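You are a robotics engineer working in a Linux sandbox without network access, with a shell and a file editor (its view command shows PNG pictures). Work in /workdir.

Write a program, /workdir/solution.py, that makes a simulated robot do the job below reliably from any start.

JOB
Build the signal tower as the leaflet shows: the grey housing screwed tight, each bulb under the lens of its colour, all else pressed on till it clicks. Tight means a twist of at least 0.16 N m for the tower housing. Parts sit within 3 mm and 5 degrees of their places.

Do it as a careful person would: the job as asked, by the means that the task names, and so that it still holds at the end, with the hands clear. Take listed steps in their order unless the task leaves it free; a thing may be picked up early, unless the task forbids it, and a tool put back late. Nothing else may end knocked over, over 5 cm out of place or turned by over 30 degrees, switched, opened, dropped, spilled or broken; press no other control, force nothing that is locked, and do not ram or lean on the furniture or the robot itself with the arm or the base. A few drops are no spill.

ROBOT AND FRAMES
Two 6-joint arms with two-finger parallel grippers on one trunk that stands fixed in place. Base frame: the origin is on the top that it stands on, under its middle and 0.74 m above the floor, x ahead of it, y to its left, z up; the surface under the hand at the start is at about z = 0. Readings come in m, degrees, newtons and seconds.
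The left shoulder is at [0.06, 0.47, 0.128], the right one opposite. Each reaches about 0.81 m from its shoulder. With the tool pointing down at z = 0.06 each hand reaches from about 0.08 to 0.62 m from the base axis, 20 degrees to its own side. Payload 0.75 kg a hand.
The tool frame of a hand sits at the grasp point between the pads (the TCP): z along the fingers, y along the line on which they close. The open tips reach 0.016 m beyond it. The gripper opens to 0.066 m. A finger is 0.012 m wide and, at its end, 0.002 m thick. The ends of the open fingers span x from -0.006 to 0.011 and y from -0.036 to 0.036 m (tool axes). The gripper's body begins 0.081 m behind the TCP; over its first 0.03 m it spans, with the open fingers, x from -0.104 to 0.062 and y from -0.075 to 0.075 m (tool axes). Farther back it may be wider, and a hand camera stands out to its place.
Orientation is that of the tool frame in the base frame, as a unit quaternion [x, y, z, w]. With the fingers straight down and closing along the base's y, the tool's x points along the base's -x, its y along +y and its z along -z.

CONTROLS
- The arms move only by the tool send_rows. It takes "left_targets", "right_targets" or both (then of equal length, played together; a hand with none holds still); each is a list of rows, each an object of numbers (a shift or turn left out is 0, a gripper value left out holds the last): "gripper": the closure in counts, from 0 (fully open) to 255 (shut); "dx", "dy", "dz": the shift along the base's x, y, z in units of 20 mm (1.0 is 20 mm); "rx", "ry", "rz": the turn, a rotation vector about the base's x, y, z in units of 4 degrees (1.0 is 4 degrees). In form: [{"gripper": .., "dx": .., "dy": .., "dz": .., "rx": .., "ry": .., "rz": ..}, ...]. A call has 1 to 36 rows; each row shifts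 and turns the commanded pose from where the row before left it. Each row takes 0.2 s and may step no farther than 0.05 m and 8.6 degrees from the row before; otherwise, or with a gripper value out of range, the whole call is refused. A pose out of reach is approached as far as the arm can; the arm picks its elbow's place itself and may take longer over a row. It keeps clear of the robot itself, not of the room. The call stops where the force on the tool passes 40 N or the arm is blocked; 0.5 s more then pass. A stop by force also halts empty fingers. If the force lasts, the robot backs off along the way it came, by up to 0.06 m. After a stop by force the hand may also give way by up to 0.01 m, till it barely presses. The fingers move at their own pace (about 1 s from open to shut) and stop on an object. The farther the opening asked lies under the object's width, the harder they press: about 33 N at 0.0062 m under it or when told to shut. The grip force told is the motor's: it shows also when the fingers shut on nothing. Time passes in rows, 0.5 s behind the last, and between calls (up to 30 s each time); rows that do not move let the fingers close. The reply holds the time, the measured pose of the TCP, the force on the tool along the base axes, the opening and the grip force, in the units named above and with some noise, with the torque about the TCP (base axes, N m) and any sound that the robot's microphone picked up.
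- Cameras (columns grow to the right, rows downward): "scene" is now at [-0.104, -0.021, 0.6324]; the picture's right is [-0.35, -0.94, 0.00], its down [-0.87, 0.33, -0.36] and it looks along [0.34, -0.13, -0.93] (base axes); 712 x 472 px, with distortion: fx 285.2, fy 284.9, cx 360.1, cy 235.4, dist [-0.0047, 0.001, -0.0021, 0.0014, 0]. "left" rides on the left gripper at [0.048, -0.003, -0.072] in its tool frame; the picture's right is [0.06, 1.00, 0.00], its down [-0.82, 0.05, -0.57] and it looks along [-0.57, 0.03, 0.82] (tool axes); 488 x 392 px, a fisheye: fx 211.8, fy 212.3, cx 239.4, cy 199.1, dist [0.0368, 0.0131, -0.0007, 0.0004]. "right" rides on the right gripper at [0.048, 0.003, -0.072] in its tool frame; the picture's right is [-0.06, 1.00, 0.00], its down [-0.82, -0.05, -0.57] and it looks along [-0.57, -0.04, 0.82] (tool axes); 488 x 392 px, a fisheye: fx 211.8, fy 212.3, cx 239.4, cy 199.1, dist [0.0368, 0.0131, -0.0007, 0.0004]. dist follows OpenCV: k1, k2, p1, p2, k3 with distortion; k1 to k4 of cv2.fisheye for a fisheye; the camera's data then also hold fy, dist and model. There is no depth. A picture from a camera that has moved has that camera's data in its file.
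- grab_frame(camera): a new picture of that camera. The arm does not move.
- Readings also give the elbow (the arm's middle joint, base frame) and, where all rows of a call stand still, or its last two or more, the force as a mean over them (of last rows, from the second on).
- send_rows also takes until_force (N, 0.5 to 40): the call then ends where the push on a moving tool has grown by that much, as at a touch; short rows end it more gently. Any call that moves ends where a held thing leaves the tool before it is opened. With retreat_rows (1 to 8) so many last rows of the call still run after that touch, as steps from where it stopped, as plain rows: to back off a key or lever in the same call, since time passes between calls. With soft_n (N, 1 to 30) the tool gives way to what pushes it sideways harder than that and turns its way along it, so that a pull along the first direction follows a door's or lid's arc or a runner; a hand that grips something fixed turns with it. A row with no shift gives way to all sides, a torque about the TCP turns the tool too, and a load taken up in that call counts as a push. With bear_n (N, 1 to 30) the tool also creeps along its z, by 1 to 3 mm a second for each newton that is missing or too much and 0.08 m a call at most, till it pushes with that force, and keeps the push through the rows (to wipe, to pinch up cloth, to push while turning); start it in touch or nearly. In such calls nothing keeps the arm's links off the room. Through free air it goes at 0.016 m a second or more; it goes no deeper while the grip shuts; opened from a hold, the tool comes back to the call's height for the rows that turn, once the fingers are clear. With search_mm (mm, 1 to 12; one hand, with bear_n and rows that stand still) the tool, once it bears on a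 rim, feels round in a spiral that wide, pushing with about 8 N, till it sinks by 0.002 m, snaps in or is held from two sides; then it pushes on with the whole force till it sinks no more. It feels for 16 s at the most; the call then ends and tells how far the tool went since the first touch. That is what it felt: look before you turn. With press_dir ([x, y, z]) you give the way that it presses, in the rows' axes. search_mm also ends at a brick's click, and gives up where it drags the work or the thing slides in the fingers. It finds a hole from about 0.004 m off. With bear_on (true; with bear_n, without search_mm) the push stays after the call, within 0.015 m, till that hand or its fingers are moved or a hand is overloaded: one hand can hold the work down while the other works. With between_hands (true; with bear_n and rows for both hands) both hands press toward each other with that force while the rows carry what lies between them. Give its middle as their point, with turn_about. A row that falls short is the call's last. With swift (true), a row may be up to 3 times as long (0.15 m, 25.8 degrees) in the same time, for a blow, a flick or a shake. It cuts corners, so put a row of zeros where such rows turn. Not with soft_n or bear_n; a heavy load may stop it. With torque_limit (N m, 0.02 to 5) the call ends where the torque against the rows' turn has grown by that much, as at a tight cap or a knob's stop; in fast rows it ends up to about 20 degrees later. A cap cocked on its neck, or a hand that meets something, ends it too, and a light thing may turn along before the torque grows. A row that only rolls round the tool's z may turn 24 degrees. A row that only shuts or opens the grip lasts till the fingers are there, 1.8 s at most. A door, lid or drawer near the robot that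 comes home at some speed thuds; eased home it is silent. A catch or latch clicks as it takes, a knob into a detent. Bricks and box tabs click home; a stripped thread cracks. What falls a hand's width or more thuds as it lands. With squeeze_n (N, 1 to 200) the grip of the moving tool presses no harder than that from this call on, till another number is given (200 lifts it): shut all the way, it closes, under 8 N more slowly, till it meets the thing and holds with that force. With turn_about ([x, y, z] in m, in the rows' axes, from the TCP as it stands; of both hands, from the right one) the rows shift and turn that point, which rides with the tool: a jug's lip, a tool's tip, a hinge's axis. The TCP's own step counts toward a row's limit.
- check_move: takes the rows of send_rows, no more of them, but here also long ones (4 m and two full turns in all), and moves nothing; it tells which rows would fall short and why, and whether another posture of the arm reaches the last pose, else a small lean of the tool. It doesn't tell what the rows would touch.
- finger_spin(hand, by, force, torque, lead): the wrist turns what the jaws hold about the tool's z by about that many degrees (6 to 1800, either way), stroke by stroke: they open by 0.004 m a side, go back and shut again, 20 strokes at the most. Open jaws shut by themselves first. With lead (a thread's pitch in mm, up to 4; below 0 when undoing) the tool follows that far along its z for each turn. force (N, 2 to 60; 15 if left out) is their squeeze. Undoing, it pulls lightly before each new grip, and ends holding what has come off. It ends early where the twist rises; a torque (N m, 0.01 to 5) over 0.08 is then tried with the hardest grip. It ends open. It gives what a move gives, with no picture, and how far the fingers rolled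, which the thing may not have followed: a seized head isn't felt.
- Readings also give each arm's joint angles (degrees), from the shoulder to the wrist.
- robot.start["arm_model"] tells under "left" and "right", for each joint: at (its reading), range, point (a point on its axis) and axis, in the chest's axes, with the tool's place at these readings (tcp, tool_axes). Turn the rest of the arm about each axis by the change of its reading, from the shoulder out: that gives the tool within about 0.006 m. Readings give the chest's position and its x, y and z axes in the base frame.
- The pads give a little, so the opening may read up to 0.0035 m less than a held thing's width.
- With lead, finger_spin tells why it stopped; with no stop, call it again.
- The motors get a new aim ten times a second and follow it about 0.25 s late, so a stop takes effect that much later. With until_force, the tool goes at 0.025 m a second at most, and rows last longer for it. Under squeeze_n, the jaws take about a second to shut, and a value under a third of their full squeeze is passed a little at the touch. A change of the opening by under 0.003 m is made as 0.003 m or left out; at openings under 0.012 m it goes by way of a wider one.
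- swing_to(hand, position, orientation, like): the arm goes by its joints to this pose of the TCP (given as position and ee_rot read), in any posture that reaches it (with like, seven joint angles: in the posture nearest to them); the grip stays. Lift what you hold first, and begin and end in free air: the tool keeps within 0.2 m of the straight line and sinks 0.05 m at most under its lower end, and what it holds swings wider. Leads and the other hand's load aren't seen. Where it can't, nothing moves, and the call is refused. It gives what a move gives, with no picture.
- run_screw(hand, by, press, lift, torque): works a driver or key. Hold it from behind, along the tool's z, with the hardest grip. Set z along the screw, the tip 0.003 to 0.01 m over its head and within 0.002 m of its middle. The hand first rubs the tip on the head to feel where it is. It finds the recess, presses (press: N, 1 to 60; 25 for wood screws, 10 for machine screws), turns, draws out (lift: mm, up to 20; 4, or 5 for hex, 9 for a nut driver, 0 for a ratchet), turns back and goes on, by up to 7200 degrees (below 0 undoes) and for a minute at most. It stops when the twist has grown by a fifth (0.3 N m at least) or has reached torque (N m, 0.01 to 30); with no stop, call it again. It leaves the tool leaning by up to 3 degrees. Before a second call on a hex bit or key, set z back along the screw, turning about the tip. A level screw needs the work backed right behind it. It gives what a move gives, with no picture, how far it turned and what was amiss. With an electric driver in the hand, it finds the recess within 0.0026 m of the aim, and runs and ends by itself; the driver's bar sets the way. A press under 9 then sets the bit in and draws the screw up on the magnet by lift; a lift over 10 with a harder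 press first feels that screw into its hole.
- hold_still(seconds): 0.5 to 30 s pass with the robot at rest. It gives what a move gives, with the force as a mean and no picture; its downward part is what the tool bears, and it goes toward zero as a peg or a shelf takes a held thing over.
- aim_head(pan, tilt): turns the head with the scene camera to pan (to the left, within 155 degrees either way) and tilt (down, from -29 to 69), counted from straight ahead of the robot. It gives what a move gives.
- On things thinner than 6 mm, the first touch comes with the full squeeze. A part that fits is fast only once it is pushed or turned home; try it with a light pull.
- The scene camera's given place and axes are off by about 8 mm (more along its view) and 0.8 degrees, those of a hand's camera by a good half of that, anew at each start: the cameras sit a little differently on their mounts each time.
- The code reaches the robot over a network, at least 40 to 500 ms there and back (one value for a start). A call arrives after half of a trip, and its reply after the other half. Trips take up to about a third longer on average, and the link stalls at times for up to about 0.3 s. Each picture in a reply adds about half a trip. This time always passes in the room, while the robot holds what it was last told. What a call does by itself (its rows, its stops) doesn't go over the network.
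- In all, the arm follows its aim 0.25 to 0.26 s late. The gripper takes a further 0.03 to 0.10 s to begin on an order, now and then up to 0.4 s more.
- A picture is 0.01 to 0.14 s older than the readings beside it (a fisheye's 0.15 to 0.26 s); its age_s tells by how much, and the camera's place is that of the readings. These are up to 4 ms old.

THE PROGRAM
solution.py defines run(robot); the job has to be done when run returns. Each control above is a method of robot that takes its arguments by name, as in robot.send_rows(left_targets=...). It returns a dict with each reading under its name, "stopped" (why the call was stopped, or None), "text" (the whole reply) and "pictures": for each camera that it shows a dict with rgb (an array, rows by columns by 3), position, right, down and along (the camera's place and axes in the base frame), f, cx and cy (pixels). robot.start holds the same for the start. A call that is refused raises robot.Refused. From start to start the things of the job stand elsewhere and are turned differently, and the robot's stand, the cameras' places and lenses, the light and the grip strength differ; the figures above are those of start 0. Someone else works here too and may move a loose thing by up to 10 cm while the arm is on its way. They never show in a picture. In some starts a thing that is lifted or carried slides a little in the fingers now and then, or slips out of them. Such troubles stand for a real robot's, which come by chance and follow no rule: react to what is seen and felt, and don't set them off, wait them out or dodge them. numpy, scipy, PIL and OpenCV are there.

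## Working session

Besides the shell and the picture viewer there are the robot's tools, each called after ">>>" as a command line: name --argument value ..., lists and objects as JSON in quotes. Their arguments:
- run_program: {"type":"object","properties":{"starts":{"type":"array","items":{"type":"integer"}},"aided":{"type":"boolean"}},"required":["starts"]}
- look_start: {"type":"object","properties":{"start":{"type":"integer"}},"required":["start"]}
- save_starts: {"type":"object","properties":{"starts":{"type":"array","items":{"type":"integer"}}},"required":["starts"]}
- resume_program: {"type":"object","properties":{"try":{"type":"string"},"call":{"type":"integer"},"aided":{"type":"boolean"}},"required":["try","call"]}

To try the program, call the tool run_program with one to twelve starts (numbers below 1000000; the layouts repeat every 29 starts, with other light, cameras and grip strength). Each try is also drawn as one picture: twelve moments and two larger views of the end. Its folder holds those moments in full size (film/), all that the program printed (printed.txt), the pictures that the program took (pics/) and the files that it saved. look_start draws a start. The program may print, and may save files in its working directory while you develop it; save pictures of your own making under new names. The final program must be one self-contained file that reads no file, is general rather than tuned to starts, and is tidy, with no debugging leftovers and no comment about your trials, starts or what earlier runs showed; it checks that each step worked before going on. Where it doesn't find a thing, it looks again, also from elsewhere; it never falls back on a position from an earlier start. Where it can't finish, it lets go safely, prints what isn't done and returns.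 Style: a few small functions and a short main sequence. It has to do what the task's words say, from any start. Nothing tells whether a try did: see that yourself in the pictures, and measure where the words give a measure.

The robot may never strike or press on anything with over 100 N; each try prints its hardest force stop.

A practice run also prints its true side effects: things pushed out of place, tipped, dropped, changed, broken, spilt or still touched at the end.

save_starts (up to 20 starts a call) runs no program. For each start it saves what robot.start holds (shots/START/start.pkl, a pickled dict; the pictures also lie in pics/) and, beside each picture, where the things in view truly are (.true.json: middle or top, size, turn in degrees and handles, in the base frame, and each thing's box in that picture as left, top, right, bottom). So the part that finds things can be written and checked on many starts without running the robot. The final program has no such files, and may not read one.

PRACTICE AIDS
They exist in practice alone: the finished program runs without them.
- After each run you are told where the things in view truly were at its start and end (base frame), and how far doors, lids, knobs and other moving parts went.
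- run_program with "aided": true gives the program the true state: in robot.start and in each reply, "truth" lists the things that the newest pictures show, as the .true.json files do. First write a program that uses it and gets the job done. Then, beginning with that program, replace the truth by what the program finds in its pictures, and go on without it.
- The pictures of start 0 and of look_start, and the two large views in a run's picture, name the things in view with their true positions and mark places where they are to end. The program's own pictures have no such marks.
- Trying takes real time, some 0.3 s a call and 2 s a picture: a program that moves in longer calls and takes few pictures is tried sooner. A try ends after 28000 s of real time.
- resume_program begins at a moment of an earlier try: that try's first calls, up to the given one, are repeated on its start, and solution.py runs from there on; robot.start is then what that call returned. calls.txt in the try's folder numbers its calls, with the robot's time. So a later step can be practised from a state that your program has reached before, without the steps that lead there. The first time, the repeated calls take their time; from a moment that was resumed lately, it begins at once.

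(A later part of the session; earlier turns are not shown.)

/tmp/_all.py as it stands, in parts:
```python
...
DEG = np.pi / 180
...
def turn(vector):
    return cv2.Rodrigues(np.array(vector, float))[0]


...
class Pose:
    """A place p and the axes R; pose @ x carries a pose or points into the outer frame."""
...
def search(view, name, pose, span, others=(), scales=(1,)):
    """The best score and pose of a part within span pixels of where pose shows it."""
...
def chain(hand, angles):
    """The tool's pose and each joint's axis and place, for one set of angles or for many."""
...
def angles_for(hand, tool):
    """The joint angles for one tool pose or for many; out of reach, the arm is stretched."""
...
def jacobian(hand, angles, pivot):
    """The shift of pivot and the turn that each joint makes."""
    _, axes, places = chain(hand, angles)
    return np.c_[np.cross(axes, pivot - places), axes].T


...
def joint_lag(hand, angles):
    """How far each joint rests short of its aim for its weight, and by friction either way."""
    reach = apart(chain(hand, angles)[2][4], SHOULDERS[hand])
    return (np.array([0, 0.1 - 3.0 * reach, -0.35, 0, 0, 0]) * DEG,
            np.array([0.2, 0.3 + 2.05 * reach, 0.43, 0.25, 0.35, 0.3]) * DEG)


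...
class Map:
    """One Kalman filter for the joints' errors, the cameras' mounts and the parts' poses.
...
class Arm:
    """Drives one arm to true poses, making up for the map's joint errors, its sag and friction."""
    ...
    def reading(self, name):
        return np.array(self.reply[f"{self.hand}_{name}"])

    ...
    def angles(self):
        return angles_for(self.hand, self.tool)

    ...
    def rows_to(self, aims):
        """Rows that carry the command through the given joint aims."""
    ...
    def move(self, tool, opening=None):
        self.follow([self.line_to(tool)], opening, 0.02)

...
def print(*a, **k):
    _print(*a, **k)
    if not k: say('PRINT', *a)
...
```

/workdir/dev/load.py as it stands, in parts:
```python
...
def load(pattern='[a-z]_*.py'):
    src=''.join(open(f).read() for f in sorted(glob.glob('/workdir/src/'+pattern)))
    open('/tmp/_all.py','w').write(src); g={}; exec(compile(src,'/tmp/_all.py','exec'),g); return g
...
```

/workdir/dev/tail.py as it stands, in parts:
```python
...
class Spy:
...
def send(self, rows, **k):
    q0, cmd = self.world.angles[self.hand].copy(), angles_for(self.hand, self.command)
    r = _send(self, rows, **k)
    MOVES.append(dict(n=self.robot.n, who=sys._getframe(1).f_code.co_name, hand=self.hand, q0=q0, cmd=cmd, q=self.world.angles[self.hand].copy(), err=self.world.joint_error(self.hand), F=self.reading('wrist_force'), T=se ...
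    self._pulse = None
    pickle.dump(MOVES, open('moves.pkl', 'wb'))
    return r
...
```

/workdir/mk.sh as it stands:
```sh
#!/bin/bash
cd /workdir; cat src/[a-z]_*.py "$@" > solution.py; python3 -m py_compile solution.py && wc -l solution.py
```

```bash
cd /workdir && cat > dev/t_log.py <<'E'
import sys; sys.path.insert(0,'/workdir/dev'); from show import *
L=pickle.load(open(glob.glob(f'runs/{sys.argv[1]}*/log.pkl')[0],'rb'))
print(L[3]['text'][-900:])
np.set_printoptions(precision=2,suppress=True,linewidth=220,sign=' ',floatmode='fixed')
last=None
for m in L:
    if last is None or (m['q0']!=last).any(): print('POSE',m['q0']/DEG); last=m['q0']
    t=chain('right',m['q'])[0]; J=jacobian('right',m['q'],t.p); tau=-J.T@np.r_[m['F'],m['T']]
    f=lambda v,p:' '.join(p%x for x in v)
    print('%-4s %2d'%(m['tag'],m['f']),'| c-q',f((m['cmd']-m['q'])[:5]/DEG,'%5.2f'),'| dq',f((m['q']-m['q0'])[:5]/DEG,'%5.2f'),'| tau',f(tau[:5],'%5.1f'),'| F',f(m['F'],'%5.1f'),'| dp',f((t.p-chain('right',m['q0'])[0].p)*1e3,'%4.1f'),(m['stop'] or '')[:10])
E
python3 dev/t_log.py 019
```

```text
ime_s: 16.6
left_position: [0.3033, 0.1828, 0.295]
left_ee_rot: [0.001, 1.0, 0.004, -0.003]
left_wrist_force: [-0.2, 1.3, -0.2]
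left_mean force: [0.4, 0.49, -0.48]
left_torque: [0.01, -0.01, -0.03]
left_gripper_width: 0.066
left_gripper_force: 0.1
left_joint angles: [49.8, 5.4, 0.0, 70.5, -0.1, 104.7, 49.6]
left_elbow: [0.1162, 0.4029, 0.421]
right_position: [0.3619, -0.4009, 0.0138]
right_ee_rot: [0.005, 0.948, 0.319, 0.006]
right_wrist_force: [3.8, 0.0, 20.7]
right_mean force: [4.29, 0.39, 21.04]
right_torque: [0.21, 0.13, 0.08]
right_gripper_width: 0.0
right_gripper_force: 25.7
right_joint angles: [-9.8, 11.8, 0.0, 130.4, 46.9, 55.0, -42.9]
right_elbow: [0.178, -0.4901, 0.4099]
right joints allow a turn about the tool's z of: [210.0, -130.0]
chest position: [0.0, -0.0001, 0.1279]
chest axes: [[1.0, 0.0, 0.0003], [0.0, 1.0, -0.0003], [-0.0003, 0.0003, 1.0]]
head pan, tilt: [17.0, 52.6]
POSE [ -9.91  11.62 130.50  47.14  55.00 -43.73]
ramp  0 | c-q -0.06 -0.77 -0.34  0.22  0.02 | dq  0.06 -0.04 -0.01 -0.22 -0.02 | tau  -0.0   0.4   0.8  -0.4   0.2 | F   2.0   0.7   0.5 | dp -0.3 -0.1 -0.1 
ramp  5 | c-q -0.06  0.45 -0.13 -0.13 -0.29 | dq  0.06 -0.03 -0.01 -0.22 -0.02 | tau   0.3   3.2   0.5  -0.4  -1.4 | F  -4.5  -1.4  12.8 | dp -0.3 -0.1 -0.1 
ramp 10 | c-q -0.06  0.73  0.10 -0.45 -0.62 | dq  0.06 -0.00 -0.04 -0.24 -0.00 | tau   1.4   6.3   5.5  -1.7  -0.8 | F   5.5  -4.1  20.7 | dp -0.3 -0.1 -0.2 
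ramp 15 | c-q -0.08  1.05  0.29 -0.82 -0.92 | dq  0.08 -0.02 -0.01 -0.23 -0.02 | tau   0.2   6.2   4.8  -2.0  -1.4 | F   3.8   0.0  20.7 | dp -0.4  0.0 -0.2 
ramp 20 | c-q -0.06  1.36  0.47 -1.20 -1.19 | dq  0.06 -0.02  0.02 -0.20 -0.06 | tau   0.6   8.4   6.5  -2.7  -2.0 | F   5.2  -1.5  28.8 | dp -0.4 -0.1 -0.3 
ramp 25 | c-q -0.06  1.68  0.65 -1.58 -1.47 | dq  0.06 -0.03  0.05 -0.16 -0.09 | tau   0.4   9.5   6.7  -2.9  -2.4 | F   4.1  -0.7  32.9 | dp -0.4 -0.1 -0.3 
ramp 20 | c-q -0.11  1.42  0.44 -1.14 -1.09 | dq  0.11 -0.08  0.05 -0.25 -0.16 | tau   0.9   9.7   6.2  -2.5  -2.8 | F   1.9  -3.3  34.8 | dp -0.4 -0.1 -0.3 
ramp 10 | c-q -0.06  0.76  0.05 -0.52 -0.55 | dq  0.06 -0.04  0.02 -0.18 -0.07 | tau  -0.1   5.1   1.8  -1.4  -2.1 | F  -3.4   0.5  19.4 | dp -0.3 -0.1 -0.2 
ramp  0 | c-q -0.07 -0.81 -0.28  0.28 -0.04 | dq  0.07 -0.00 -0.07 -0.28  0.04 | tau  -0.1   0.8   0.6  -0.4  -0.1 | F   0.5   1.0   2.4 | dp -0.3 -0.1 -0.1 
ramp 18 | c-q -0.08  1.27  0.39 -1.05 -1.09 | dq  0.08 -0.05  0.01 -0.20 -0.04 | tau  -0.1   6.1   3.9  -2.0  -2.0 | F   1.5   0.7  21.8 | dp -0.4  0.0 -0.1 
j1   18 | c-q  0.49  1.28  0.38 -0.97 -1.00 | dq  0.11 -0.06  0.02 -0.28 -0.12 | tau   1.8   8.5   4.2  -1.5  -2.4 | F  -3.3  -6.1  31.3 | dp -0.4 -0.1 -0.3 
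j1   18 | c-q  1.08  1.26  0.41 -0.93 -1.03 | dq  0.12 -0.04 -0.01 -0.32 -0.09 | tau   3.6   9.5   6.2  -1.5  -1.9 | F   0.4 -12.1  34.2 | dp -0.4 -0.1 -0.3 
j1   18 | c-q -0.08  1.24  0.41 -1.02 -1.11 | dq  0.08 -0.02 -0.01 -0.23 -0.02 | tau   0.6   8.3   5.6  -2.3  -2.1 | F   2.5  -1.8  29.2 | dp -0.4  0.0 -0.2 
j1   18 | c-q -0.59  1.24  0.31 -1.28 -1.07 | dq -0.01 -0.02  0.09  0.03 -0.05 | tau  -1.0   8.1   5.1  -2.6  -2.6 | F   2.0   3.6  28.3 | dp -0.4  0.0 -0.2 
j1   18 | c-q -1.19  1.26  0.28 -1.31 -1.03 | dq -0.01 -0.04  0.12  0.06 -0.09 | tau  -1.7   7.2   5.4  -3.0  -2.3 | F   5.1   6.5  24.7 | dp -0.4  0.0 -0.2 
j1   18 | c-q  0.05  1.31  0.17 -1.45 -0.90 | dq -0.05 -0.09  0.23  0.20 -0.22 | tau   0.9   8.7   5.4  -2.2  -2.7 | F   1.0  -3.3  31.6 | dp -0.4 -0.1 -0.3 
j3   18 | c-q  0.11  1.29  0.63 -1.58 -0.93 | dq -0.11 -0.07  0.28  0.32 -0.19 | tau   1.4   9.0   7.8  -2.7  -1.4 | F   7.7  -3.6  29.6 | dp -0.5 -0.1 -0.3 
j3   18 | c-q  0.12  1.34  1.04 -1.68 -0.84 | dq -0.12 -0.12  0.36  0.43 -0.28 | tau   2.3  10.5  10.5  -3.4  -0.7 | F  13.1  -5.3  32.7 | dp -0.5 -0.1 -0.3 
j3   18 | c-q  0.05  1.34  0.12 -1.49 -0.86 | dq -0.05 -0.12  0.28  0.23 -0.26 | tau   0.8   8.1   4.5  -2.1  -2.5 | F  -0.8  -2.5  29.5 | dp -0.5 -0.1 -0.3 
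j3   18 | c-q -0.12  1.26 -0.06 -0.89 -1.08 | dq  0.12 -0.05 -0.04 -0.36 -0.05 | tau  -0.2   6.7   2.9  -1.8  -2.8 | F  -2.6   0.2  25.5 | dp -0.4 -0.1 -0.2 
j3   18 | c-q -0.30  1.26 -0.39 -0.48 -1.10 | dq  0.30 -0.04 -0.21 -0.77 -0.02 | tau  -0.3   6.3   2.0  -1.4  -3.0 | F  -4.7   0.0  25.0 | dp -0.3  0.0 -0.2 
j3   18 | c-q -0.21  1.25  0.53 -0.71 -1.10 | dq  0.21 -0.03 -0.13 -0.55 -0.02 | tau   0.6   8.0   5.9  -2.3  -2.0 | F   3.9  -1.9  27.8 | dp -0.3 -0.0 -0.2 
j4   18 | c-q -0.13  1.24  0.49 -0.05 -1.11 | dq  0.13 -0.02 -0.09 -0.40 -0.01 | tau   0.8   7.5   4.1  -1.5  -2.2 | F  -1.2  -3.1  27.1 | dp -0.3 -0.1 -0.2 
j4   18 | c-q  0.18  1.23  0.15 -0.05 -1.02 | dq -0.18 -0.01  0.25  0.40 -0.10 | tau   2.2   8.2   5.2  -1.5  -2.0 | F   0.6  -7.9  29.6 | dp -0.4 -0.2 -0.3 
j4   18 | c-q  0.18  1.24  0.13 -1.66 -1.02 | dq -0.18 -0.02  0.27  0.40 -0.11 | tau   1.2   7.9   4.8  -2.1  -2.2 | F   0.4  -3.6  28.5 | dp -0.5 -0.2 -0.3 
j4   18 | c-q  0.04  1.27  0.22 -2.18 -0.96 | dq -0.04 -0.06  0.18  0.13 -0.16 | tau   1.0   8.8   5.9  -2.7  -2.3 | F   2.4  -2.2  30.9 | dp -0.4 -0.1 -0.3 
j4   18 | c-q -0.07  1.26  0.35 -2.70 -1.02 | dq  0.07 -0.04  0.05 -0.15 -0.10 | tau   0.1   8.9   6.4  -3.3  -2.2 | F   4.2   1.5  30.1 | dp -0.4  0.0 -0.3 
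j4   18 | c-q -0.12  1.28  0.38 -0.97 -1.00 | dq  0.12 -0.06  0.02 -0.29 -0.13 | tau   1.7   9.1   6.6  -2.2  -2.0 | F   3.6  -5.3  31.6 | dp -0.4 -0.1 -0.3 
j5   18 | c-q -0.05  1.31  0.33 -1.13 -0.20 | dq  0.05 -0.09  0.07 -0.12 -0.12 | tau   0.2   6.1   3.8  -1.9  -1.6 | F   0.7   0.2  21.0 | dp -0.3 -0.1 -0.1 
j5   18 | c-q  0.02  1.23  0.36 -1.22  0.47 | dq -0.02 -0.01  0.04 -0.03  0.01 | tau   0.3   5.9   5.9  -2.3  -0.3 | F   7.7   1.2  17.5 | dp -0.3 -0.1 -0.1 
j5   18 | c-q  0.02  1.21  0.33 -1.25 -1.10 | dq -0.02  0.01  0.07 -0.01 -0.03 | tau   0.9   8.6   7.1  -2.7  -1.7 | F   6.7  -2.1  28.8 | dp -0.4 -0.1 -0.3 
j5   18 | c-q  0.03  1.21  0.30 -1.29 -1.85 | dq -0.03  0.01  0.10  0.04 -0.07 | tau   0.8   9.1   5.3  -2.3  -3.1 | F   0.1  -3.3  33.8 | dp -0.4 -0.1 -0.4 
j5   18 | c-q -0.00 -0.81 -0.35 -0.00 -0.00 | dq  0.04 -0.10  0.13 -0.04 -0.20 | tau   0.1   0.8   0.1  -0.0  -0.2 | F  -1.2  -0.3   3.0 | dp -0.3 -0.1 -0.2 stopped in
j5   18 | c-q  0.02  1.31  0.23 -1.37 -0.99 | dq -0.02 -0.09  0.17  0.12 -0.13 | tau  -0.6   6.8   2.4  -1.6  -3.0 | F  -4.7   1.2  26.3 | dp -0.4  0.0 -0.1 
ramp  0 | c-q  0.08 -0.77 -0.52 -0.24  0.09 | dq -0.08 -0.04  0.17  0.24 -0.09 | tau  -0.4   0.8  -0.1  -0.3  -0.5 | F  -1.5   1.3   3.4 | dp -0.3  0.0 -0.1 
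POSE [  3.38  13.90 125.30 -18.68   5.37  21.31]
ramp  0 | c-q -0.02 -0.89 -0.27 -0.20 -0.18 | dq  0.02  0.01 -0.08  0.20  0.18 | tau  -0.1  -0.5  -0.9   0.0  -0.2 | F  -2.1   0.0  -0.9 | dp  0.0 -0.0 -0.0 
ramp  5 | c-q -0.13  0.59  0.07  3.78  0.24 | dq  0.13 -0.01 -0.01 -3.76  0.18 | tau   0.0   5.4   2.7   0.0   0.7 | F  -3.4  -0.1  13.3 | dp  0.0 -0.4  0.1 
ramp 10 | c-q -0.05  1.07  0.52  0.73  0.63 | dq  0.05 -0.00 -0.06 -0.69  0.21 | tau  -0.3   5.6   3.9   0.1   1.6 | F  -0.6   0.5  11.9 | dp -0.1 -0.1 -0.0 
ramp 15 | c-q -0.03  1.57  0.92  0.23  1.04 | dq  0.03 -0.02 -0.06 -0.18  0.21 | tau  -0.1   8.0   7.9   0.0   2.9 | F   7.1   0.8  16.2 | dp -0.1 -0.1  0.1 
ramp 20 | c-q -0.10  2.06  1.33  2.00  1.39 | dq  0.10 -0.02 -0.06 -1.92  0.28 | tau  -0.4  10.1   9.0   0.1   3.5 | F   5.5   1.0  20.4 | dp -0.1 -0.2  0.1 
ramp 25 | c-q -0.10  2.55  1.74  2.01  1.81 | dq  0.10 -0.02 -0.06 -1.92  0.28 | tau  -1.2  12.1  13.3   0.0   5.1 | F  14.9   3.6  23.2 | dp -0.1 -0.2  0.1 
ramp 20 | c-q -0.05  2.05  1.33  0.77  1.46 | dq  0.05 -0.00 -0.06 -0.69  0.21 | tau  -1.3  10.0  10.1   0.1   4.1 | F   9.4   3.1  19.2 | dp -0.1 -0.1 -0.0 
ramp 10 | c-q -0.06  1.07  0.52  0.83  0.62 | dq  0.06 -0.00 -0.06 -0.79  0.21 | tau  -0.4   6.4   4.9   0.1   2.0 | F   0.9   0.6  13.4 | dp -0.1  0.0 -0.0 
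ramp  0 | c-q  0.04 -0.89 -0.22 -2.41 -0.26 | dq -0.04  0.02 -0.13  2.41  0.26 | tau   0.0   0.3  -1.2   0.0  -0.4 | F  -4.6  -0.4   1.4 | dp -0.1  0.2 -0.1 
ramp 18 | c-q -0.10  1.86  1.28  1.55  1.02 | dq  0.10 -0.01 -0.17 -1.48  0.49 | tau  -0.8   8.1   8.8   0.1   3.5 | F   9.3   2.2  15.1 | dp  0.0 -0.3  0.2 
j1   18 | c-q  0.67  1.84  1.34 -3.25  1.00 | dq -0.07  0.01 -0.23  3.31  0.50 | tau   0.9   8.9   8.7   0.2   3.4 | F   7.4  -2.0  16.9 | dp -0.1  0.0 -0.0 
j1   18 | c-q  1.05  1.84  1.28  2.89  0.98 | dq  0.15  0.01 -0.17 -2.82  0.53 | tau   2.1  10.0  10.4   0.2   3.3 | F  10.9  -3.7  19.8 | dp -0.0 -0.4  0.1 
j1   18 | c-q -0.10  1.83  1.19  2.07  1.23 | dq  0.10  0.01 -0.08 -2.00  0.28 | tau  -0.9  10.0   9.3   0.1   3.4 | F   7.0   2.5  21.0 | dp  0.0 -0.2 -0.0 
j1   18 | c-q -0.62  1.84  1.24 -0.33  1.15 | dq  0.02  0.00 -0.13  0.40  0.36 | tau  -1.9   9.1   7.9   0.1   3.4 | F   4.0   4.2  18.4 | dp -0.1 -0.1 -0.0 
j1   18 | c-q -1.17  1.86  1.21 -2.00  1.22 | dq -0.03 -0.01 -0.11  2.07  0.29 | tau  -3.6  10.0   8.3  -0.1   3.8 | F   3.1   7.9  20.8 | dp -0.2  0.1 -0.0 
j1   18 | c-q -0.07  1.86  1.25  0.82  1.08 | dq  0.07 -0.01 -0.14 -0.76  0.43 | tau  -0.3   9.8   8.9   0.0   3.5 | F   5.9   0.9  19.6 | dp -0.1 -0.2  0.1 
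j3   18 | c-q -0.01  1.87  1.64 -0.11  1.34 | dq  0.01 -0.02 -0.03  0.18  0.17 | tau  -0.1  10.8  10.5   0.1   4.1 | F   8.9   0.5  21.2 | dp -0.2 -0.1 -0.0 
j3   18 | c-q  0.01  1.89  2.07  0.39  1.49 | dq -0.01 -0.04  0.04 -0.32  0.01 | tau  -0.3  11.0  15.1   0.1   5.8 | F  23.5   2.0  18.5 | dp -0.2 -0.2  0.1 
j3   18 | c-q  0.01  1.87  1.14 -0.26  1.35 | dq -0.01 -0.02 -0.03  0.33  0.16 | tau  -0.4   8.8   8.5   0.2   3.5 | F   7.0   1.0  16.9 | dp -0.2 -0.2 -0.0 
j3   18 | c-q -0.05  1.87  0.67  1.40  1.25 | dq  0.05 -0.02 -0.06 -1.34  0.26 | tau  -0.3   7.9   6.6   0.1   2.7 | F   2.8   0.5  15.9 | dp -0.1 -0.3  0.1 
j3   18 | c-q -0.11  1.82  0.45  0.24  0.65 | dq  0.11  0.02 -0.34 -0.17  0.86 | tau  -0.6   7.6   3.8   0.0   1.5 | F  -5.6   1.0  17.9 | dp  0.0 -0.2  0.1 
j3   18 | c-q -0.15  1.82  1.45  1.09  0.61 | dq  0.15  0.02 -0.35 -1.02  0.90 | tau  -0.5   9.8   8.6   0.2   3.2 | F   5.2   1.3  20.6 | dp -0.0 -0.2  0.1 
j4   18 | c-q -0.20  1.83  1.38  3.89  0.70 | dq  0.20  0.02 -0.27 -3.02  0.80 | tau  -0.8  10.2  10.3   0.1   3.9 | F   9.9   2.3  20.2 | dp  0.0 -0.4  0.1 
j4   18 | c-q -0.03  1.83  1.42  0.74  0.73 | dq  0.03  0.02 -0.31  0.93  0.78 | tau  -0.9  10.3  10.1   0.0   4.0 | F   8.8   2.6  20.4 | dp -0.1 -0.3 -0.0 
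j4   18 | c-q -0.04  1.85  1.32 -0.72  0.92 | dq  0.04 -0.00 -0.21  0.79  0.59 | tau  -0.4   9.5   9.7   0.0   3.8 | F   9.4   1.4  18.6 | dp -0.2 -0.1 -0.0 
j4   18 | c-q -0.13  1.84  1.35  0.28  0.81 | dq  0.13  0.00 -0.25 -1.01  0.69 | tau  -1.2   8.8   8.7   0.1   3.5 | F   7.7   2.9  17.1 | dp -0.1 -0.1  0.1 
j4   18 | c-q -0.18  1.84  1.36  0.08  0.78 | dq  0.18  0.00 -0.25 -1.62  0.72 | tau  -1.2  10.0   7.9  -0.1   3.2 | F   2.1   2.9  20.9 | dp -0.1 -0.0  0.1 
j4   18 | c-q -0.11  1.84  1.33  0.64  0.86 | dq  0.11  0.00 -0.22 -0.58  0.64 | tau  -1.0  10.3   8.2   0.1   3.2 | F   2.7   2.2  21.9 | dp -0.2 -0.1 -0.0 
j5   18 | c-q -0.05  1.85  1.48 -1.75  1.36 | dq  0.05  0.00 -0.37  1.82  0.95 | tau  -1.0   9.0   9.4   0.1   4.0 | F   9.2   2.5  16.7 | dp -0.2 -0.0  0.1 
j5   18 | c-q -0.13  1.86  1.49 -0.19  2.07 | dq  0.13 -0.01 -0.38  0.26  1.03 | tau  -1.4   8.9  10.0  -0.0   4.3 | F  11.0   3.6  15.9 | dp -0.2 -0.1  0.2 
j5   18 | c-q -0.07  1.84  1.56 -1.82  0.37 | dq  0.07  0.01 -0.45  1.88  1.13 | tau  -1.0  10.1   8.8   0.1   3.3 | F   5.4   2.5  21.5 | dp -0.2 -0.0  0.1 
j5   18 | c-q -0.05  1.85  1.19  0.23  0.36 | dq  0.05 -0.01 -0.09 -0.17  0.34 | tau  -0.8  11.5   7.9   0.1   2.7 | F  -0.8   1.9  26.7 | dp -0.3 -0.1 -0.1 
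j5   18 | c-q  0.07  1.86  1.08 -1.79 -0.14 | dq -0.07 -0.02  0.02  1.86  0.05 | tau  -1.2  11.4   5.4   0.1   1.7 | F  -8.5   2.3  28.6 | dp -0.4 -0.0 -0.2 
j5   18 | c-q  0.05  1.89  1.04 -0.13  1.54 | dq -0.05 -0.04  0.07  0.19 -0.04 | tau  -0.4  10.3   8.5   0.0   3.4 | F   3.5   1.0  21.3 | dp -0.3 -0.3  0.0 
ramp  0 | c-q  0.11 -0.87 -0.17 -4.81 -0.42 | dq -0.11 -0.00 -0.18  4.81  0.42 | tau  -0.4  -0.4  -1.7  -0.0  -0.5 | F  -4.8   0.5   0.0 | dp -0.3  0.3 -0.1 
POSE [ 54.03  20.45 104.63  -0.07  54.02  54.07]
ramp  0 | c-q  0.01 -1.08 -0.43 -0.06 -0.28 | dq -0.01 -0.04  0.08  0.06  0.28 | tau   0.0  -0.3  -0.6   0.0  -0.1 | F  -0.8  -1.3  -0.8 | dp -0.9 -1.1 -0.1 
ramp  5 | c-q -0.01  0.49 -0.11  0.02 -0.36 | dq  0.01 -0.03  0.08 -0.02  0.37 | tau  -0.0   4.8   1.7  -0.1  -0.7 | F  -2.4  -3.3  12.6 | dp -1.0 -1.4 -0.1 
ramp 10 | c-q -0.01  0.93  0.20  0.02 -0.35 | dq  0.01 -0.03  0.08 -0.02  0.37 | tau   0.2   7.3   2.9   0.1  -0.9 | F  -2.7  -4.5  18.9 | dp -1.0 -1.4 -0.1 
ramp 15 | c-q  0.01  1.38  0.54  0.02 -0.36 | dq -0.01 -0.04  0.06 -0.02  0.39 | tau  -0.1   8.5   5.2  -0.1   0.2 | F  -0.1   0.0  20.5 | dp -0.9 -1.4  0.0 
ramp 20 | c-q  0.01  1.82  0.85  0.02 -0.35 | dq -0.01 -0.04  0.06 -0.02  0.39 | tau  -0.1  10.9   6.8  -0.2   0.3 | F   0.1   0.6  26.2 | dp -0.9 -1.4  0.0 
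ramp 25 | c-q  0.01  2.28  1.14  0.02 -0.33 | dq -0.01 -0.05  0.08 -0.02  0.39 | tau   0.4  15.1  10.3   0.0   0.7 | F   3.3   2.8  36.5 | dp -0.9 -1.5  0.0 
ramp 20 | c-q  0.06  1.80  0.89 -0.09 -0.43 | dq -0.06 -0.01  0.02  0.09  0.48 | tau   0.3  10.9   6.9  -0.0   0.3 | F   1.0   0.2  26.1 | dp -0.9 -1.5  0.0 
ramp 10 | c-q  0.03  0.75  0.50 -0.04 -0.79 | dq -0.03  0.15 -0.22  0.04  0.81 | tau  -0.1   6.5   1.8  -0.1  -1.2 | F  -4.6  -5.8  17.4 | dp -0.9 -1.4 -0.1 
ramp  0 | c-q -0.02 -1.40  0.09  0.12 -1.08 | dq  0.02  0.28 -0.44 -0.12  1.08 | tau  -0.0  -0.4  -1.6  -0.1  -0.8 | F  -2.9  -3.7   0.1 | dp -0.7 -1.3 -0.1 
ramp 18 | c-q -0.02  1.38  1.17  0.16 -0.87 | dq  0.02  0.23 -0.39 -0.15  0.92 | tau  -0.4  13.5   8.9  -0.2   0.3 | F   0.9   2.8  33.0 | dp -0.4 -1.1  0.0 
j1   18 | c-q  0.55  1.43  1.09  0.27 -0.77 | dq  0.05  0.18 -0.31 -0.27  0.82 | tau   1.6  12.6   8.6   0.4   0.5 | F   5.2   0.7  30.6 | dp -0.4 -1.2  0.0 
j1   18 | c-q  1.02  1.45  1.05  0.58 -0.72 | dq  0.18  0.16 -0.27 -0.58  0.76 | tau   2.6  11.3   8.1   0.8   0.7 | F   7.7   0.2  26.9 | dp -0.4 -1.2  0.0 
j1   18 | c-q  0.10  1.45  1.04 -0.12 -0.70 | dq -0.10  0.16 -0.26  0.13  0.75 | tau   0.2  10.1   6.4   0.1   0.1 | F   1.1   0.4  24.7 | dp -0.4 -1.2  0.0 
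j1   18 | c-q -0.46  1.39  1.12 -0.24 -0.79 | dq -0.14  0.22 -0.34  0.24  0.83 | tau  -1.2  11.5   8.7  -0.5   1.0 | F   1.3   6.4  27.1 | dp -0.4 -1.1 -0.1 
j1   18 | c-q -0.90  1.42  1.07 -0.63 -0.72 | dq -0.30  0.19 -0.29  0.63  0.76 | tau  -2.5   9.8   7.7  -1.0   1.2 | F  -1.5   8.1  22.5 | dp -0.4 -1.1 -0.1 
j1   18 | c-q  0.18  1.46  1.02 -0.32 -0.65 | dq -0.18  0.15 -0.23  0.32  0.70 | tau   0.7  10.3   7.9   0.2   1.2 | F   4.6   3.5  23.5 | dp -0.4 -1.2 -0.1 
j3   18 | c-q  0.18  1.46  1.52 -0.32 -0.65 | dq -0.18  0.15 -0.23  0.32  0.70 | tau   0.4  11.9  10.4  -0.0   2.1 | F   6.8   8.3  26.3 | dp -0.4 -1.2 -0.1 
j3   18 | c-q  0.13  1.59  1.79 -0.17 -0.34 | dq -0.13  0.02 -0.01  0.18  0.38 | tau   0.6  11.7  11.4  -0.1   2.9 | F   9.1  10.8  24.9 | dp -0.4 -1.3 -0.1 
j3   18 | c-q  0.14  1.49  0.96 -0.21 -0.56 | dq -0.14  0.12 -0.18  0.21  0.61 | tau   0.1   7.8   4.4  -0.2   0.1 | F  -1.0  -1.2  18.6 | dp -0.4 -1.2 -0.1 
j3   18 | c-q  0.17  1.44  0.54 -0.32 -0.66 | dq -0.17  0.17 -0.26  0.32  0.71 | tau  -0.2   7.5   3.0  -0.2  -0.8 | F  -3.8  -4.1  19.2 | dp -0.4 -1.1 -0.1 
j3   18 | c-q  0.15  1.31  0.26 -0.27 -1.00 | dq -0.15  0.30 -0.48  0.27  1.05 | tau  -0.0   8.4   3.1  -0.1  -1.3 | F  -4.0  -5.1  22.2 | dp -0.4 -1.1 -0.1 
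j3   18 | c-q  0.14  1.36  1.17 -0.15 -0.90 | dq -0.14  0.25 -0.39  0.16  0.95 | tau   0.1  10.5   7.8   0.1   0.9 | F   3.1   3.8  24.8 | dp -0.3 -1.3 -0.1 
j4   18 | c-q  0.40  1.34  1.21  0.03 -1.00 | dq -0.40  0.27 -0.43  0.77  1.05 | tau   0.9  11.1   8.8   0.4   1.4 | F   5.8   4.4  25.3 | dp -0.3 -1.5 -0.1 
j4   18 | c-q  0.43  1.39  1.13  0.75 -0.88 | dq -0.43  0.22 -0.35  0.86  0.92 | tau   1.4  10.8   7.5   0.7   0.6 | F   5.0   0.5  25.7 | dp -0.3 -1.5 -0.1 
j4   18 | c-q  0.26  1.44  1.05 -0.43 -0.74 | dq -0.26  0.17 -0.27  0.43  0.78 | tau   0.0  11.5   9.2  -0.2   1.4 | F   4.3   6.3  26.4 | dp -0.3 -1.4 -0.1 
j4   18 | c-q  0.10  1.54  0.88 -0.89 -0.46 | dq -0.10  0.07 -0.09  0.09  0.51 | tau  -0.5  11.8   9.2  -0.6   1.2 | F   2.6   6.7  27.4 | dp -0.4 -1.3 -0.1 
j4   18 | c-q -0.24  1.56  0.87 -0.87 -0.42 | dq  0.24  0.05 -0.09 -0.72  0.46 | tau  -1.3  11.8   9.2  -1.0   1.2 | F   1.1   7.7  27.5 | dp -0.4 -1.1  0.0 
j4   18 | c-q  0.02  1.54  0.90  0.10 -0.51 | dq -0.02  0.07 -0.12 -0.10  0.56 | tau   0.1  10.2   7.9  -0.0   1.1 | F   3.8   4.7  23.6 | dp -0.4 -1.3  0.0 
j5   18 | c-q  0.05  1.59  0.82  0.02  0.41 | dq -0.05  0.02 -0.04 -0.02  0.43 | tau   0.3   8.7   7.4   0.0   1.6 | F   4.3   4.8  18.9 | dp -0.4 -1.3  0.0 
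j5   18 | c-q  0.08  1.58  0.83 -0.01  1.05 | dq -0.08  0.03 -0.05  0.01  0.60 | tau   0.1   7.9   7.6   0.0   2.3 | F   5.3   6.9  15.7 | dp -0.6 -1.8  0.0 
j5   18 | c-q  0.07  1.57  0.83 -0.01 -0.54 | dq -0.07  0.04 -0.05  0.01  0.58 | tau  -0.5  10.4   7.8  -0.3   0.9 | F   2.0   4.9  24.4 | dp -0.7 -1.7 -0.1 
j5   18 | c-q  0.07  1.57  0.83 -0.01 -1.34 | dq -0.07  0.04 -0.05  0.01  0.58 | tau   0.4  11.6   5.7   0.1  -1.0 | F  -1.5  -3.9  29.9 | dp -0.7 -1.7 -0.1 
j5   18 | c-q  0.11  1.53  0.89 -0.12 -2.23 | dq -0.11  0.08 -0.11  0.13  0.67 | tau   0.0  12.0   3.7  -0.0  -2.6 | F  -6.4  -9.0  33.3 | dp -0.7 -1.7 -0.1 
j5   18 | c-q  0.11  1.53  0.89 -0.12 -0.63 | dq -0.11  0.08 -0.11  0.13  0.67 | tau   0.5  10.3   6.1   0.2  -0.1 | F   0.8  -1.1  25.4 | dp -0.7 -1.7 -0.1 
ramp  0 | c-q  0.02 -1.21 -0.17  0.07 -0.76 | dq -0.02  0.09 -0.18 -0.07  0.76 | tau   0.2  -0.8  -1.8   0.1  -0.7 | F  -2.1  -4.0  -1.3 | dp -0.7 -1.5  0.1 
```

```bash
cd /workdir && cat > dev/t_log2.py <<'E'
import sys,re; sys.path.insert(0,'/workdir/dev'); from show import *
L=pickle.load(open(glob.glob(f'runs/{sys.argv[1]}*/log.pkl')[0],'rb'))
D=[];last=None;k=-1
for m in L:
    if last is None or (m['q0']!=last).any(): last=m['q0'];k+=1
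    s=re.search(r'right_mean force: (\[.*?\])',m['text'])
    if not s: continue
    F=np.array(eval(s.group(1))); t=chain('right',m['q'])[0]; J=jacobian('right',m['q'],t.p)
    tau=-J.T@np.r_[F,m['T']]
    D.append((k,m['tag'],m['f'],(m['cmd']-m['q']-joint_lag('right',m['q'])[0]),tau,F,m['F']))
for k in range(3):
    d=[x for x in D if x[0]==k]
    print('pose',k,'ramp',[(x[2],np.round(x[5],1).tolist()) for x in d if x[1]=='ramp'][:9])
    print('  Fz at 18:',np.round([x[5][2] for x in d if x[2]==18]))
    for j in range(5):
        X=np.array([x[3][j] for x in d if x[2]>0]);Y=np.array([x[4][j] for x in d if x[2]>0]); c=np.polyfit(X,Y,1)
        print('  j%d K %.0f  off %.2f Nm  rms %.2f  range %.1f'%(j+1,c[0],c[1],np.std(Y-np.polyval(c,X)),np.ptp(Y)))
E
python3 dev/t_log2.py 019
```

```text
pose 0 ramp [(0, [1.5, -0.6, 0.7]), (5, [-3.7, -2.0, 13.7]), (10, [4.7, -4.2, 20.0]), (15, [4.3, 0.4, 21.0]), (20, [5.3, -2.3, 28.0]), (25, [4.4, -1.3, 32.8]), (20, [0.2, -4.2, 34.2]), (10, [-4.0, -0.4, 20.5]), (0, [0.3, 0.2, 4.1])]
  Fz at 18: [21. 32. 34. 30. 28. 26. 31. 30. 33. 30. 25. 23. 27. 27. 28. 29. 31. 30. 30. 22. 18. 28. 33. 40. 26.]
  j1 K 149  off 0.78 Nm  rms 0.55  range 5.4
  j2 K 3  off 7.73 Nm  rms 1.59  range 7.6
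  j3 K 301  off 1.78 Nm  rms 1.17  range 9.4
  j4 K 45  off -1.29 Nm  rms 0.39  range 2.8
  j5 K 46  off -1.37 Nm  rms 0.63  range 3.0
pose 1 ramp [(0, [-2.6, -0.2, -0.1]), (5, [-5.4, 0.2, 12.2]), (10, [0.2, 0.4, 12.2]), (15, [7.5, 2.2, 16.7]), (20, [6.2, 1.9, 20.5]), (25, [14.8, 3.6, 23.3]), (20, [9.6, 2.2, 20.0]), (10, [1.7, 0.6, 13.8]), (0, [-4.5, -0.9, 3.5])]
  Fz at 18: [15. 17. 19. 21. 19. 20. 19. 23. 19. 17. 16. 17. 21. 20. 20. 19. 18. 20. 22. 17. 16. 20. 27. 28. 23.]
  j1 K 129  off -0.55 Nm  rms 0.31  range 5.0
  j2 K 236  off -1.58 Nm  rms 0.92  range 7.5
  j3 K 327  off -0.33 Nm  rms 1.01  range 13.4
  j4 K -0  off 0.08 Nm  rms 0.07  range 0.3
  j5 K 94  off 1.71 Nm  rms 0.68  range 5.4
pose 2 ramp [(0, [-0.8, -1.1, -0.6]), (5, [-2.6, -4.2, 12.1]), (10, [-0.9, -2.2, 20.0]), (15, [-0.3, -1.0, 20.8]), (20, [0.9, 0.6, 26.0]), (25, [3.8, 3.2, 36.5]), (20, [0.3, -0.2, 26.4]), (10, [-3.6, -5.5, 16.9]), (0, [-2.5, -3.8, 0.5])]
  Fz at 18: [29. 30. 28. 24. 28. 23. 23. 27. 25. 18. 19. 21. 25. 25. 26. 27. 28. 27. 24. 19. 15. 24. 31. 33. 26.]
  j1 K 144  off -0.05 Nm  rms 0.29  range 5.0
  j2 K 289  off -2.73 Nm  rms 1.47  range 10.7
  j3 K 328  off -0.31 Nm  rms 1.33  range 10.3
  j4 K 54  off 0.07 Nm  rms 0.14  range 1.7
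  j5 K 72  off 1.23 Nm  rms 0.86  range 5.5
```

```bash
cd /workdir && cat > dev/t_small.py <<'E'
import sys; sys.path.insert(0,'/workdir/dev'); from show import *
M=pickle.load(open(glob.glob(f'runs/{sys.argv[1]}*/moves.pkl')[0],'rb'))
R=[]
for m in M:
    if m['who']!='follow' or not m['pulse']: continue
    p,way,goal=m['pulse']; R.append((m['n'],(goal-m['q0'])/DEG,(m['q']-goal)/DEG,(m['cmd']-m['q'])/DEG,(p-m['q'])/DEG,m['rows']))
T=np.array([r[1] for r in R]);E=np.array([r[2] for r in R]);P=np.array([r[4] for r in R])
for lo,hi in ((0,.7),(.7,3),(3,15),(15,400)):
    k=(abs(T).max(1)>=lo)&(abs(T).max(1)<hi)
    print(lo,hi,k.sum(),'rms',E[k].std(0),'over',(E*np.sign(T))[k].mean(0))
k=abs(T).max(1)<3
for j in range(6):
    print('j',j+1,' '.join('%+.2f>%+.2f(%+.2f)'%(t,t+e,p) for t,e,p in sorted(zip(T[k,j],E[k,j],P[k,j]))[::2]))
E
python3 dev/t_small.py 016
```

```text
0 0.7 40 rms [0.09 0.16 0.27 0.24 0.18 0.29] over [-0.01 -0.    0.    0.06  0.03  0.06]
0.7 3 20 rms [0.07 0.2  0.26 0.25 0.26 0.33] over [-0.01  0.08 -0.04  0.06 -0.07  0.01]
3 15 49 rms [0.14 0.25 0.35 0.27 0.29 0.32] over [ 0.01 -0.02  0.05 -0.01  0.02  0.03]
15 400 42 rms [0.2  0.35 0.39 0.29 0.32 0.4 ] over [ 0.03 -0.06 -0.12 -0.04  0.04 -0.07]
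j 1 -0.69>-0.68(-0.16) -0.27>-0.16(-0.12) -0.21>+0.10(-0.12) -0.12>-0.07(-0.32) -0.11>-0.06(-0.02) -0.09>-0.20(+0.02) -0.08>-0.16(+0.11) -0.06>+0.00(-0.16) -0.06>+0.02(+0.02) -0.05>-0.02(-0.16) -0.04>-0.26(+0.09) -0.04>-0.03(-0.24) -0.01>-0.00(-0.11) -0.01>+0.02(+0.05) -0.01>-0.07(+0.08) -0.01>+0.04(-0.24) -0.00>+0.01(+0.00) +0.01>-0.05(+0.16) +0.02>-0.01(+0.23) +0.03>+0.02(+0.23) +0.05>+0.04(+0.13) +0.06>+0.09(+0.09) +0.07>+0.19(+0.29) +0.09>+0.13(+0.45) +0.10>-0.00(+0.35) +0.12>+0.20(-0.06) +0.13>+0.25(-0.03) +0.16>-0.02(+0.17) +0.24>+0.31(+0.49) +0.34>+0.33(+0.18)
j 2 -1.41>-1.45(-2.36) -0.55>-0.45(-2.66) -0.34>-0.35(-1.88) -0.30>-0.17(-2.50) -0.22>+0.02(-2.38) -0.19>-0.02(-2.78) -0.15>-0.16(-2.14) -0.11>-0.32(-1.97) -0.11>-0.11(-2.12) -0.08>-0.06(-3.27) -0.07>-0.35(-2.15) -0.06>-0.05(-1.64) -0.05>+0.01(-1.76) -0.05>-0.27(-2.30) -0.01>+0.03(-1.28) +0.02>+0.08(-0.85) +0.03>+0.06(-0.57) +0.07>-0.07(+0.11) +0.09>+0.05(-0.17) +0.14>+0.32(-0.11) +0.17>+0.09(-0.20) +0.17>+0.02(+0.11) +0.19>+0.43(+0.03) +0.20>+0.45(-0.19) +0.23>+0.73(-0.27) +0.31>+0.14(+0.03) +0.34>+0.41(-0.60) +0.42>+0.49(-0.46) +0.62>+0.81(-0.33) +0.95>+0.79(-0.10)
j 3 -0.71>-0.62(-0.85) -0.53>-0.62(-1.18) -0.38>-0.09(-0.81) -0.34>-0.03(-0.77) -0.31>-0.08(-0.97) -0.27>-0.47(-1.00) -0.21>-0.83(-0.85) -0.18>-0.40(-0.93) -0.15>-0.28(-0.68) -0.07>-0.35(-1.10) +0.04>+0.05(-0.02) +0.09>+0.18(-0.27) +0.10>+0.16(-0.29) +0.11>+0.26(-0.23) +0.14>+0.66(-0.91) +0.15>+0.05(-0.17) +0.18>+0.12(+0.04) +0.20>-0.02(-0.10) +0.22>+0.19(-0.00) +0.24>+0.01(-0.27) +0.29>+0.47(-0.19) +0.34>+0.11(-0.06) +0.38>+0.10(+0.18) +0.44>-0.40(+0.52) +0.62>+0.63(-0.04) +0.79>+0.56(+0.04) +0.84>+1.12(-0.14) +0.86>+0.21(-0.32) +1.18>+1.40(-0.45) +1.91>+1.75(+0.05)
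j 4 -1.29>-0.57(-0.90) -0.86>-0.83(-0.33) -0.72>-0.78(-0.60) -0.44>-0.66(-0.30) -0.31>-0.33(-0.43) -0.18>-0.33(-0.19) -0.17>-0.59(+0.16) -0.16>-0.25(-0.08) -0.13>-0.08(-0.23) -0.13>+0.00(-0.04) -0.11>-0.22(+0.15) -0.08>-0.00(-0.31) -0.08>-0.19(+0.02) -0.05>-0.12(-0.02) -0.00>-0.04(+0.03) +0.01>+0.12(-0.06) +0.03>+0.10(-0.20) +0.03>-0.06(+0.39) +0.05>-0.07(+0.48) +0.07>+0.12(+0.21) +0.08>+0.13(-0.07) +0.11>+0.18(+0.32) +0.11>+0.03(+0.18) +0.11>-0.05(+0.34) +0.14>+0.32(-0.07) +0.16>+0.49(-0.02) +0.20>+1.06(-0.55) +0.24>+0.33(+0.27) +0.29>+0.18(+0.23) +0.42>+0.50(+0.02)
j 5 -2.60>-2.71(+0.02) -1.16>-1.26(-0.26) -1.08>-1.22(+0.45) -0.83>-0.49(+0.12) -0.59>-0.40(-0.33) -0.56>-0.77(+0.61) -0.53>-0.37(+0.29) -0.45>-0.47(+0.19) -0.36>-0.20(-0.57) -0.34>-0.42(+0.34) -0.26>-0.22(+0.05) -0.24>-0.12(-0.40) -0.19>-0.10(+0.09) -0.15>-0.20(+0.61) -0.11>-0.04(-0.14) -0.08>-0.28(+0.01) -0.08>-0.32(-0.22) -0.06>-0.21(+0.13) -0.04>+0.16(-0.21) +0.02>-0.11(+0.47) +0.04>+0.10(+0.15) +0.06>-0.05(+0.94) +0.07>-0.16(+0.47) +0.10>+0.41(+0.04) +0.13>+0.22(+0.05) +0.14>+0.25(+0.62) +0.20>-0.03(+0.88) +0.23>+0.25(+0.80) +0.25>+0.52(+0.00) +0.69>+0.19(+0.31)
j 6 -1.58>-1.44(-0.08) -1.17>-1.01(-0.24) -0.67>-0.74(-0.23) -0.31>-0.02(-0.54) -0.26>-0.24(-0.53) -0.18>-0.41(-0.28) -0.16>-0.21(-0.26) -0.14>-0.17(+0.06) -0.13>-0.10(-0.28) -0.07>-0.09(-0.37) -0.01>-0.03(-0.28) +0.01>+0.33(+0.05) +0.02>+0.52(-0.55) +0.02>-0.01(-0.40) +0.03>+0.09(-0.49) +0.05>+0.18(-0.44) +0.07>-0.07(-0.77) +0.10>-0.02(+0.21) +0.11>+0.31(-0.54) +0.15>-0.12(+0.04) +0.19>+0.14(-0.15) +0.22>+0.20(+0.10) +0.25>+0.43(-0.62) +0.29>-0.12(+0.13) +0.39>-0.13(-0.29) +0.45>+0.71(-0.28) +0.49>+1.17(-1.14) +0.80>+0.31(-0.28) +1.19>+0.34(+0.99) +2.13>+2.02(-0.32)
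```

```bash
cd /workdir && cat > dev/e9.py <<'E'
def run(robot):
    robot = Spy(robot); w = Map(robot.start); arm = Arm(robot, w, 'right'); LOG = []
    arm.move(Pose([0.36, -0.12, 0.2], turn([0.2, -0.2, 0]) @ np.diag([-1., 1, -1])))
    q0 = angles_for('right', arm.command)
    def go(extra, rows=1):
        arm.send(arm.rows_to([q0 + extra * DEG] * rows))
        LOG.append((extra, (w.angles['right'] - q0) / DEG, arm.reading('wrist_force'), arm.reading('torque'), q0)); pickle.dump(LOG, open('log.pkl', 'wb'))
    tri = lambda x: 2 * abs((x - 0.25) % 1 - 0.5) * 2 - 1
    for k in range(40): go(np.array([0.7, 0, 1.2, 1, 1, 1]) * tri(k / np.array([20, 20, 20, 16, 24, 20])))
    for k in range(3): go(np.zeros(6))
    for k in range(20): go(np.array([0, 2.2, 0, 0, 0, 0]) * tri(k / 16))
    for k in range(12): go(np.array([0, 1.8, 0, 0, 0, 0]) * [0, 1, 0, -1][k % 4])
E
./mk.sh dev/tail.py dev/e9.py
```

```text
1782 solution.py
```

>>> run_program --starts '[4]'

```text
start 4: the program ran to its end; ended at 63 s after 76 calls; force stops 0; side effects: none; picture: runs/020_start4/film.png
truly, at the start (base frame, m): tower housing middle [0.405, 0.101, 0.023], turned -154.0 degrees; green bulb middle [0.109, 0.046, 0.008], turned -139.0 degrees; green lens middle [0.368, 0.018, 0.023], turned -99.0 degrees; yellow bulb middle [0.086, 0.177, 0.008], turned -127.0 degrees; yellow lens middle [0.329, 0.247, 0.023], turned -51.0 degrees; red bulb middle [0.136, 0.027, 0.008], turned 17.0 degrees; red lens middle [0.254, 0.137, 0.023], turned 59.0 degrees; tower buzzer middle [0.146, 0.274, 0.016], turned -166.0 degrees; tower cover middle [0.201, -0.238, 0.009], turned 51.0 degrees; signal tower leaflet middle [0.592, 0.074, 0.133], turned -94.0 degrees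; bulb block middle [0.24, 0.265, 0.008], turned -90.0 degrees
truly, at the end (base frame, m): tower housing middle [0.405, 0.101, 0.023], turned -154.0 degrees; green bulb middle [0.109, 0.046, 0.008], turned -139.0 degrees; green lens middle [0.368, 0.018, 0.023], turned -99.0 degrees; yellow bulb middle [0.086, 0.177, 0.008], turned -127.0 degrees; yellow lens middle [0.329, 0.247, 0.023], turned -51.0 degrees; red bulb middle [0.136, 0.027, 0.008], turned 17.0 degrees; red lens middle [0.254, 0.137, 0.023], turned 59.0 degrees; tower buzzer middle [0.146, 0.274, 0.016], turned -166.0 degrees; tower cover middle [0.201, -0.238, 0.009], turned 51.0 degrees; bulb block middle [0.24, 0.265, 0.008], turned -90.0 degrees; signal tower leaflet middle [0.592, 0.074, 0.133], turned -94.0 degrees
```

```bash
cd /workdir && cat > dev/t_log3.py <<'E'
import sys,re; sys.path.insert(0,'/workdir/dev'); from show import *
L=pickle.load(open(glob.glob(f'runs/{sys.argv[1]}*/log.pkl')[0],'rb'))
C=np.array([l[0] for l in L]);Q=np.array([l[1] for l in L]); print(L[0][4]/DEG)
T=np.array([-jacobian('right',l[4],chain('right',l[4])[0].p).T@np.r_[l[2],l[3]] for l in L])
im=np.full((6*190,1300,3),255,'uint8')
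for j in range(6):
    y0=j*190+95; s=40 if j!=1 else 25
    cv2.line(im,(0,y0),(1300,y0),(200,200,200))
    for v,c in ((C[:,j],(0,0,0)),(Q[:,j]-(Q[:,j]-C[:,j]).mean(),(0,0,255)),(T[:,j]*[1,.3,.3,2,1,4][j],(0,160,0))):
        P=np.c_[20+17*np.arange(len(v)),y0-s*v].astype(int); cv2.polylines(im,[P],False,c,1)
        for p in P: cv2.circle(im,tuple(p),2,c,-1)
    cv2.putText(im,'j%d off %.2f'%(j+1,(Q[:,j]-C[:,j]).mean()),(3,y0-70),0,.5,(255,0,0))
cv2.imwrite('v/p.png',im)
E
python3 dev/t_log3.py 020
```

```text
[50.    8.34 84.65 -1.46 69.54 50.16]
```

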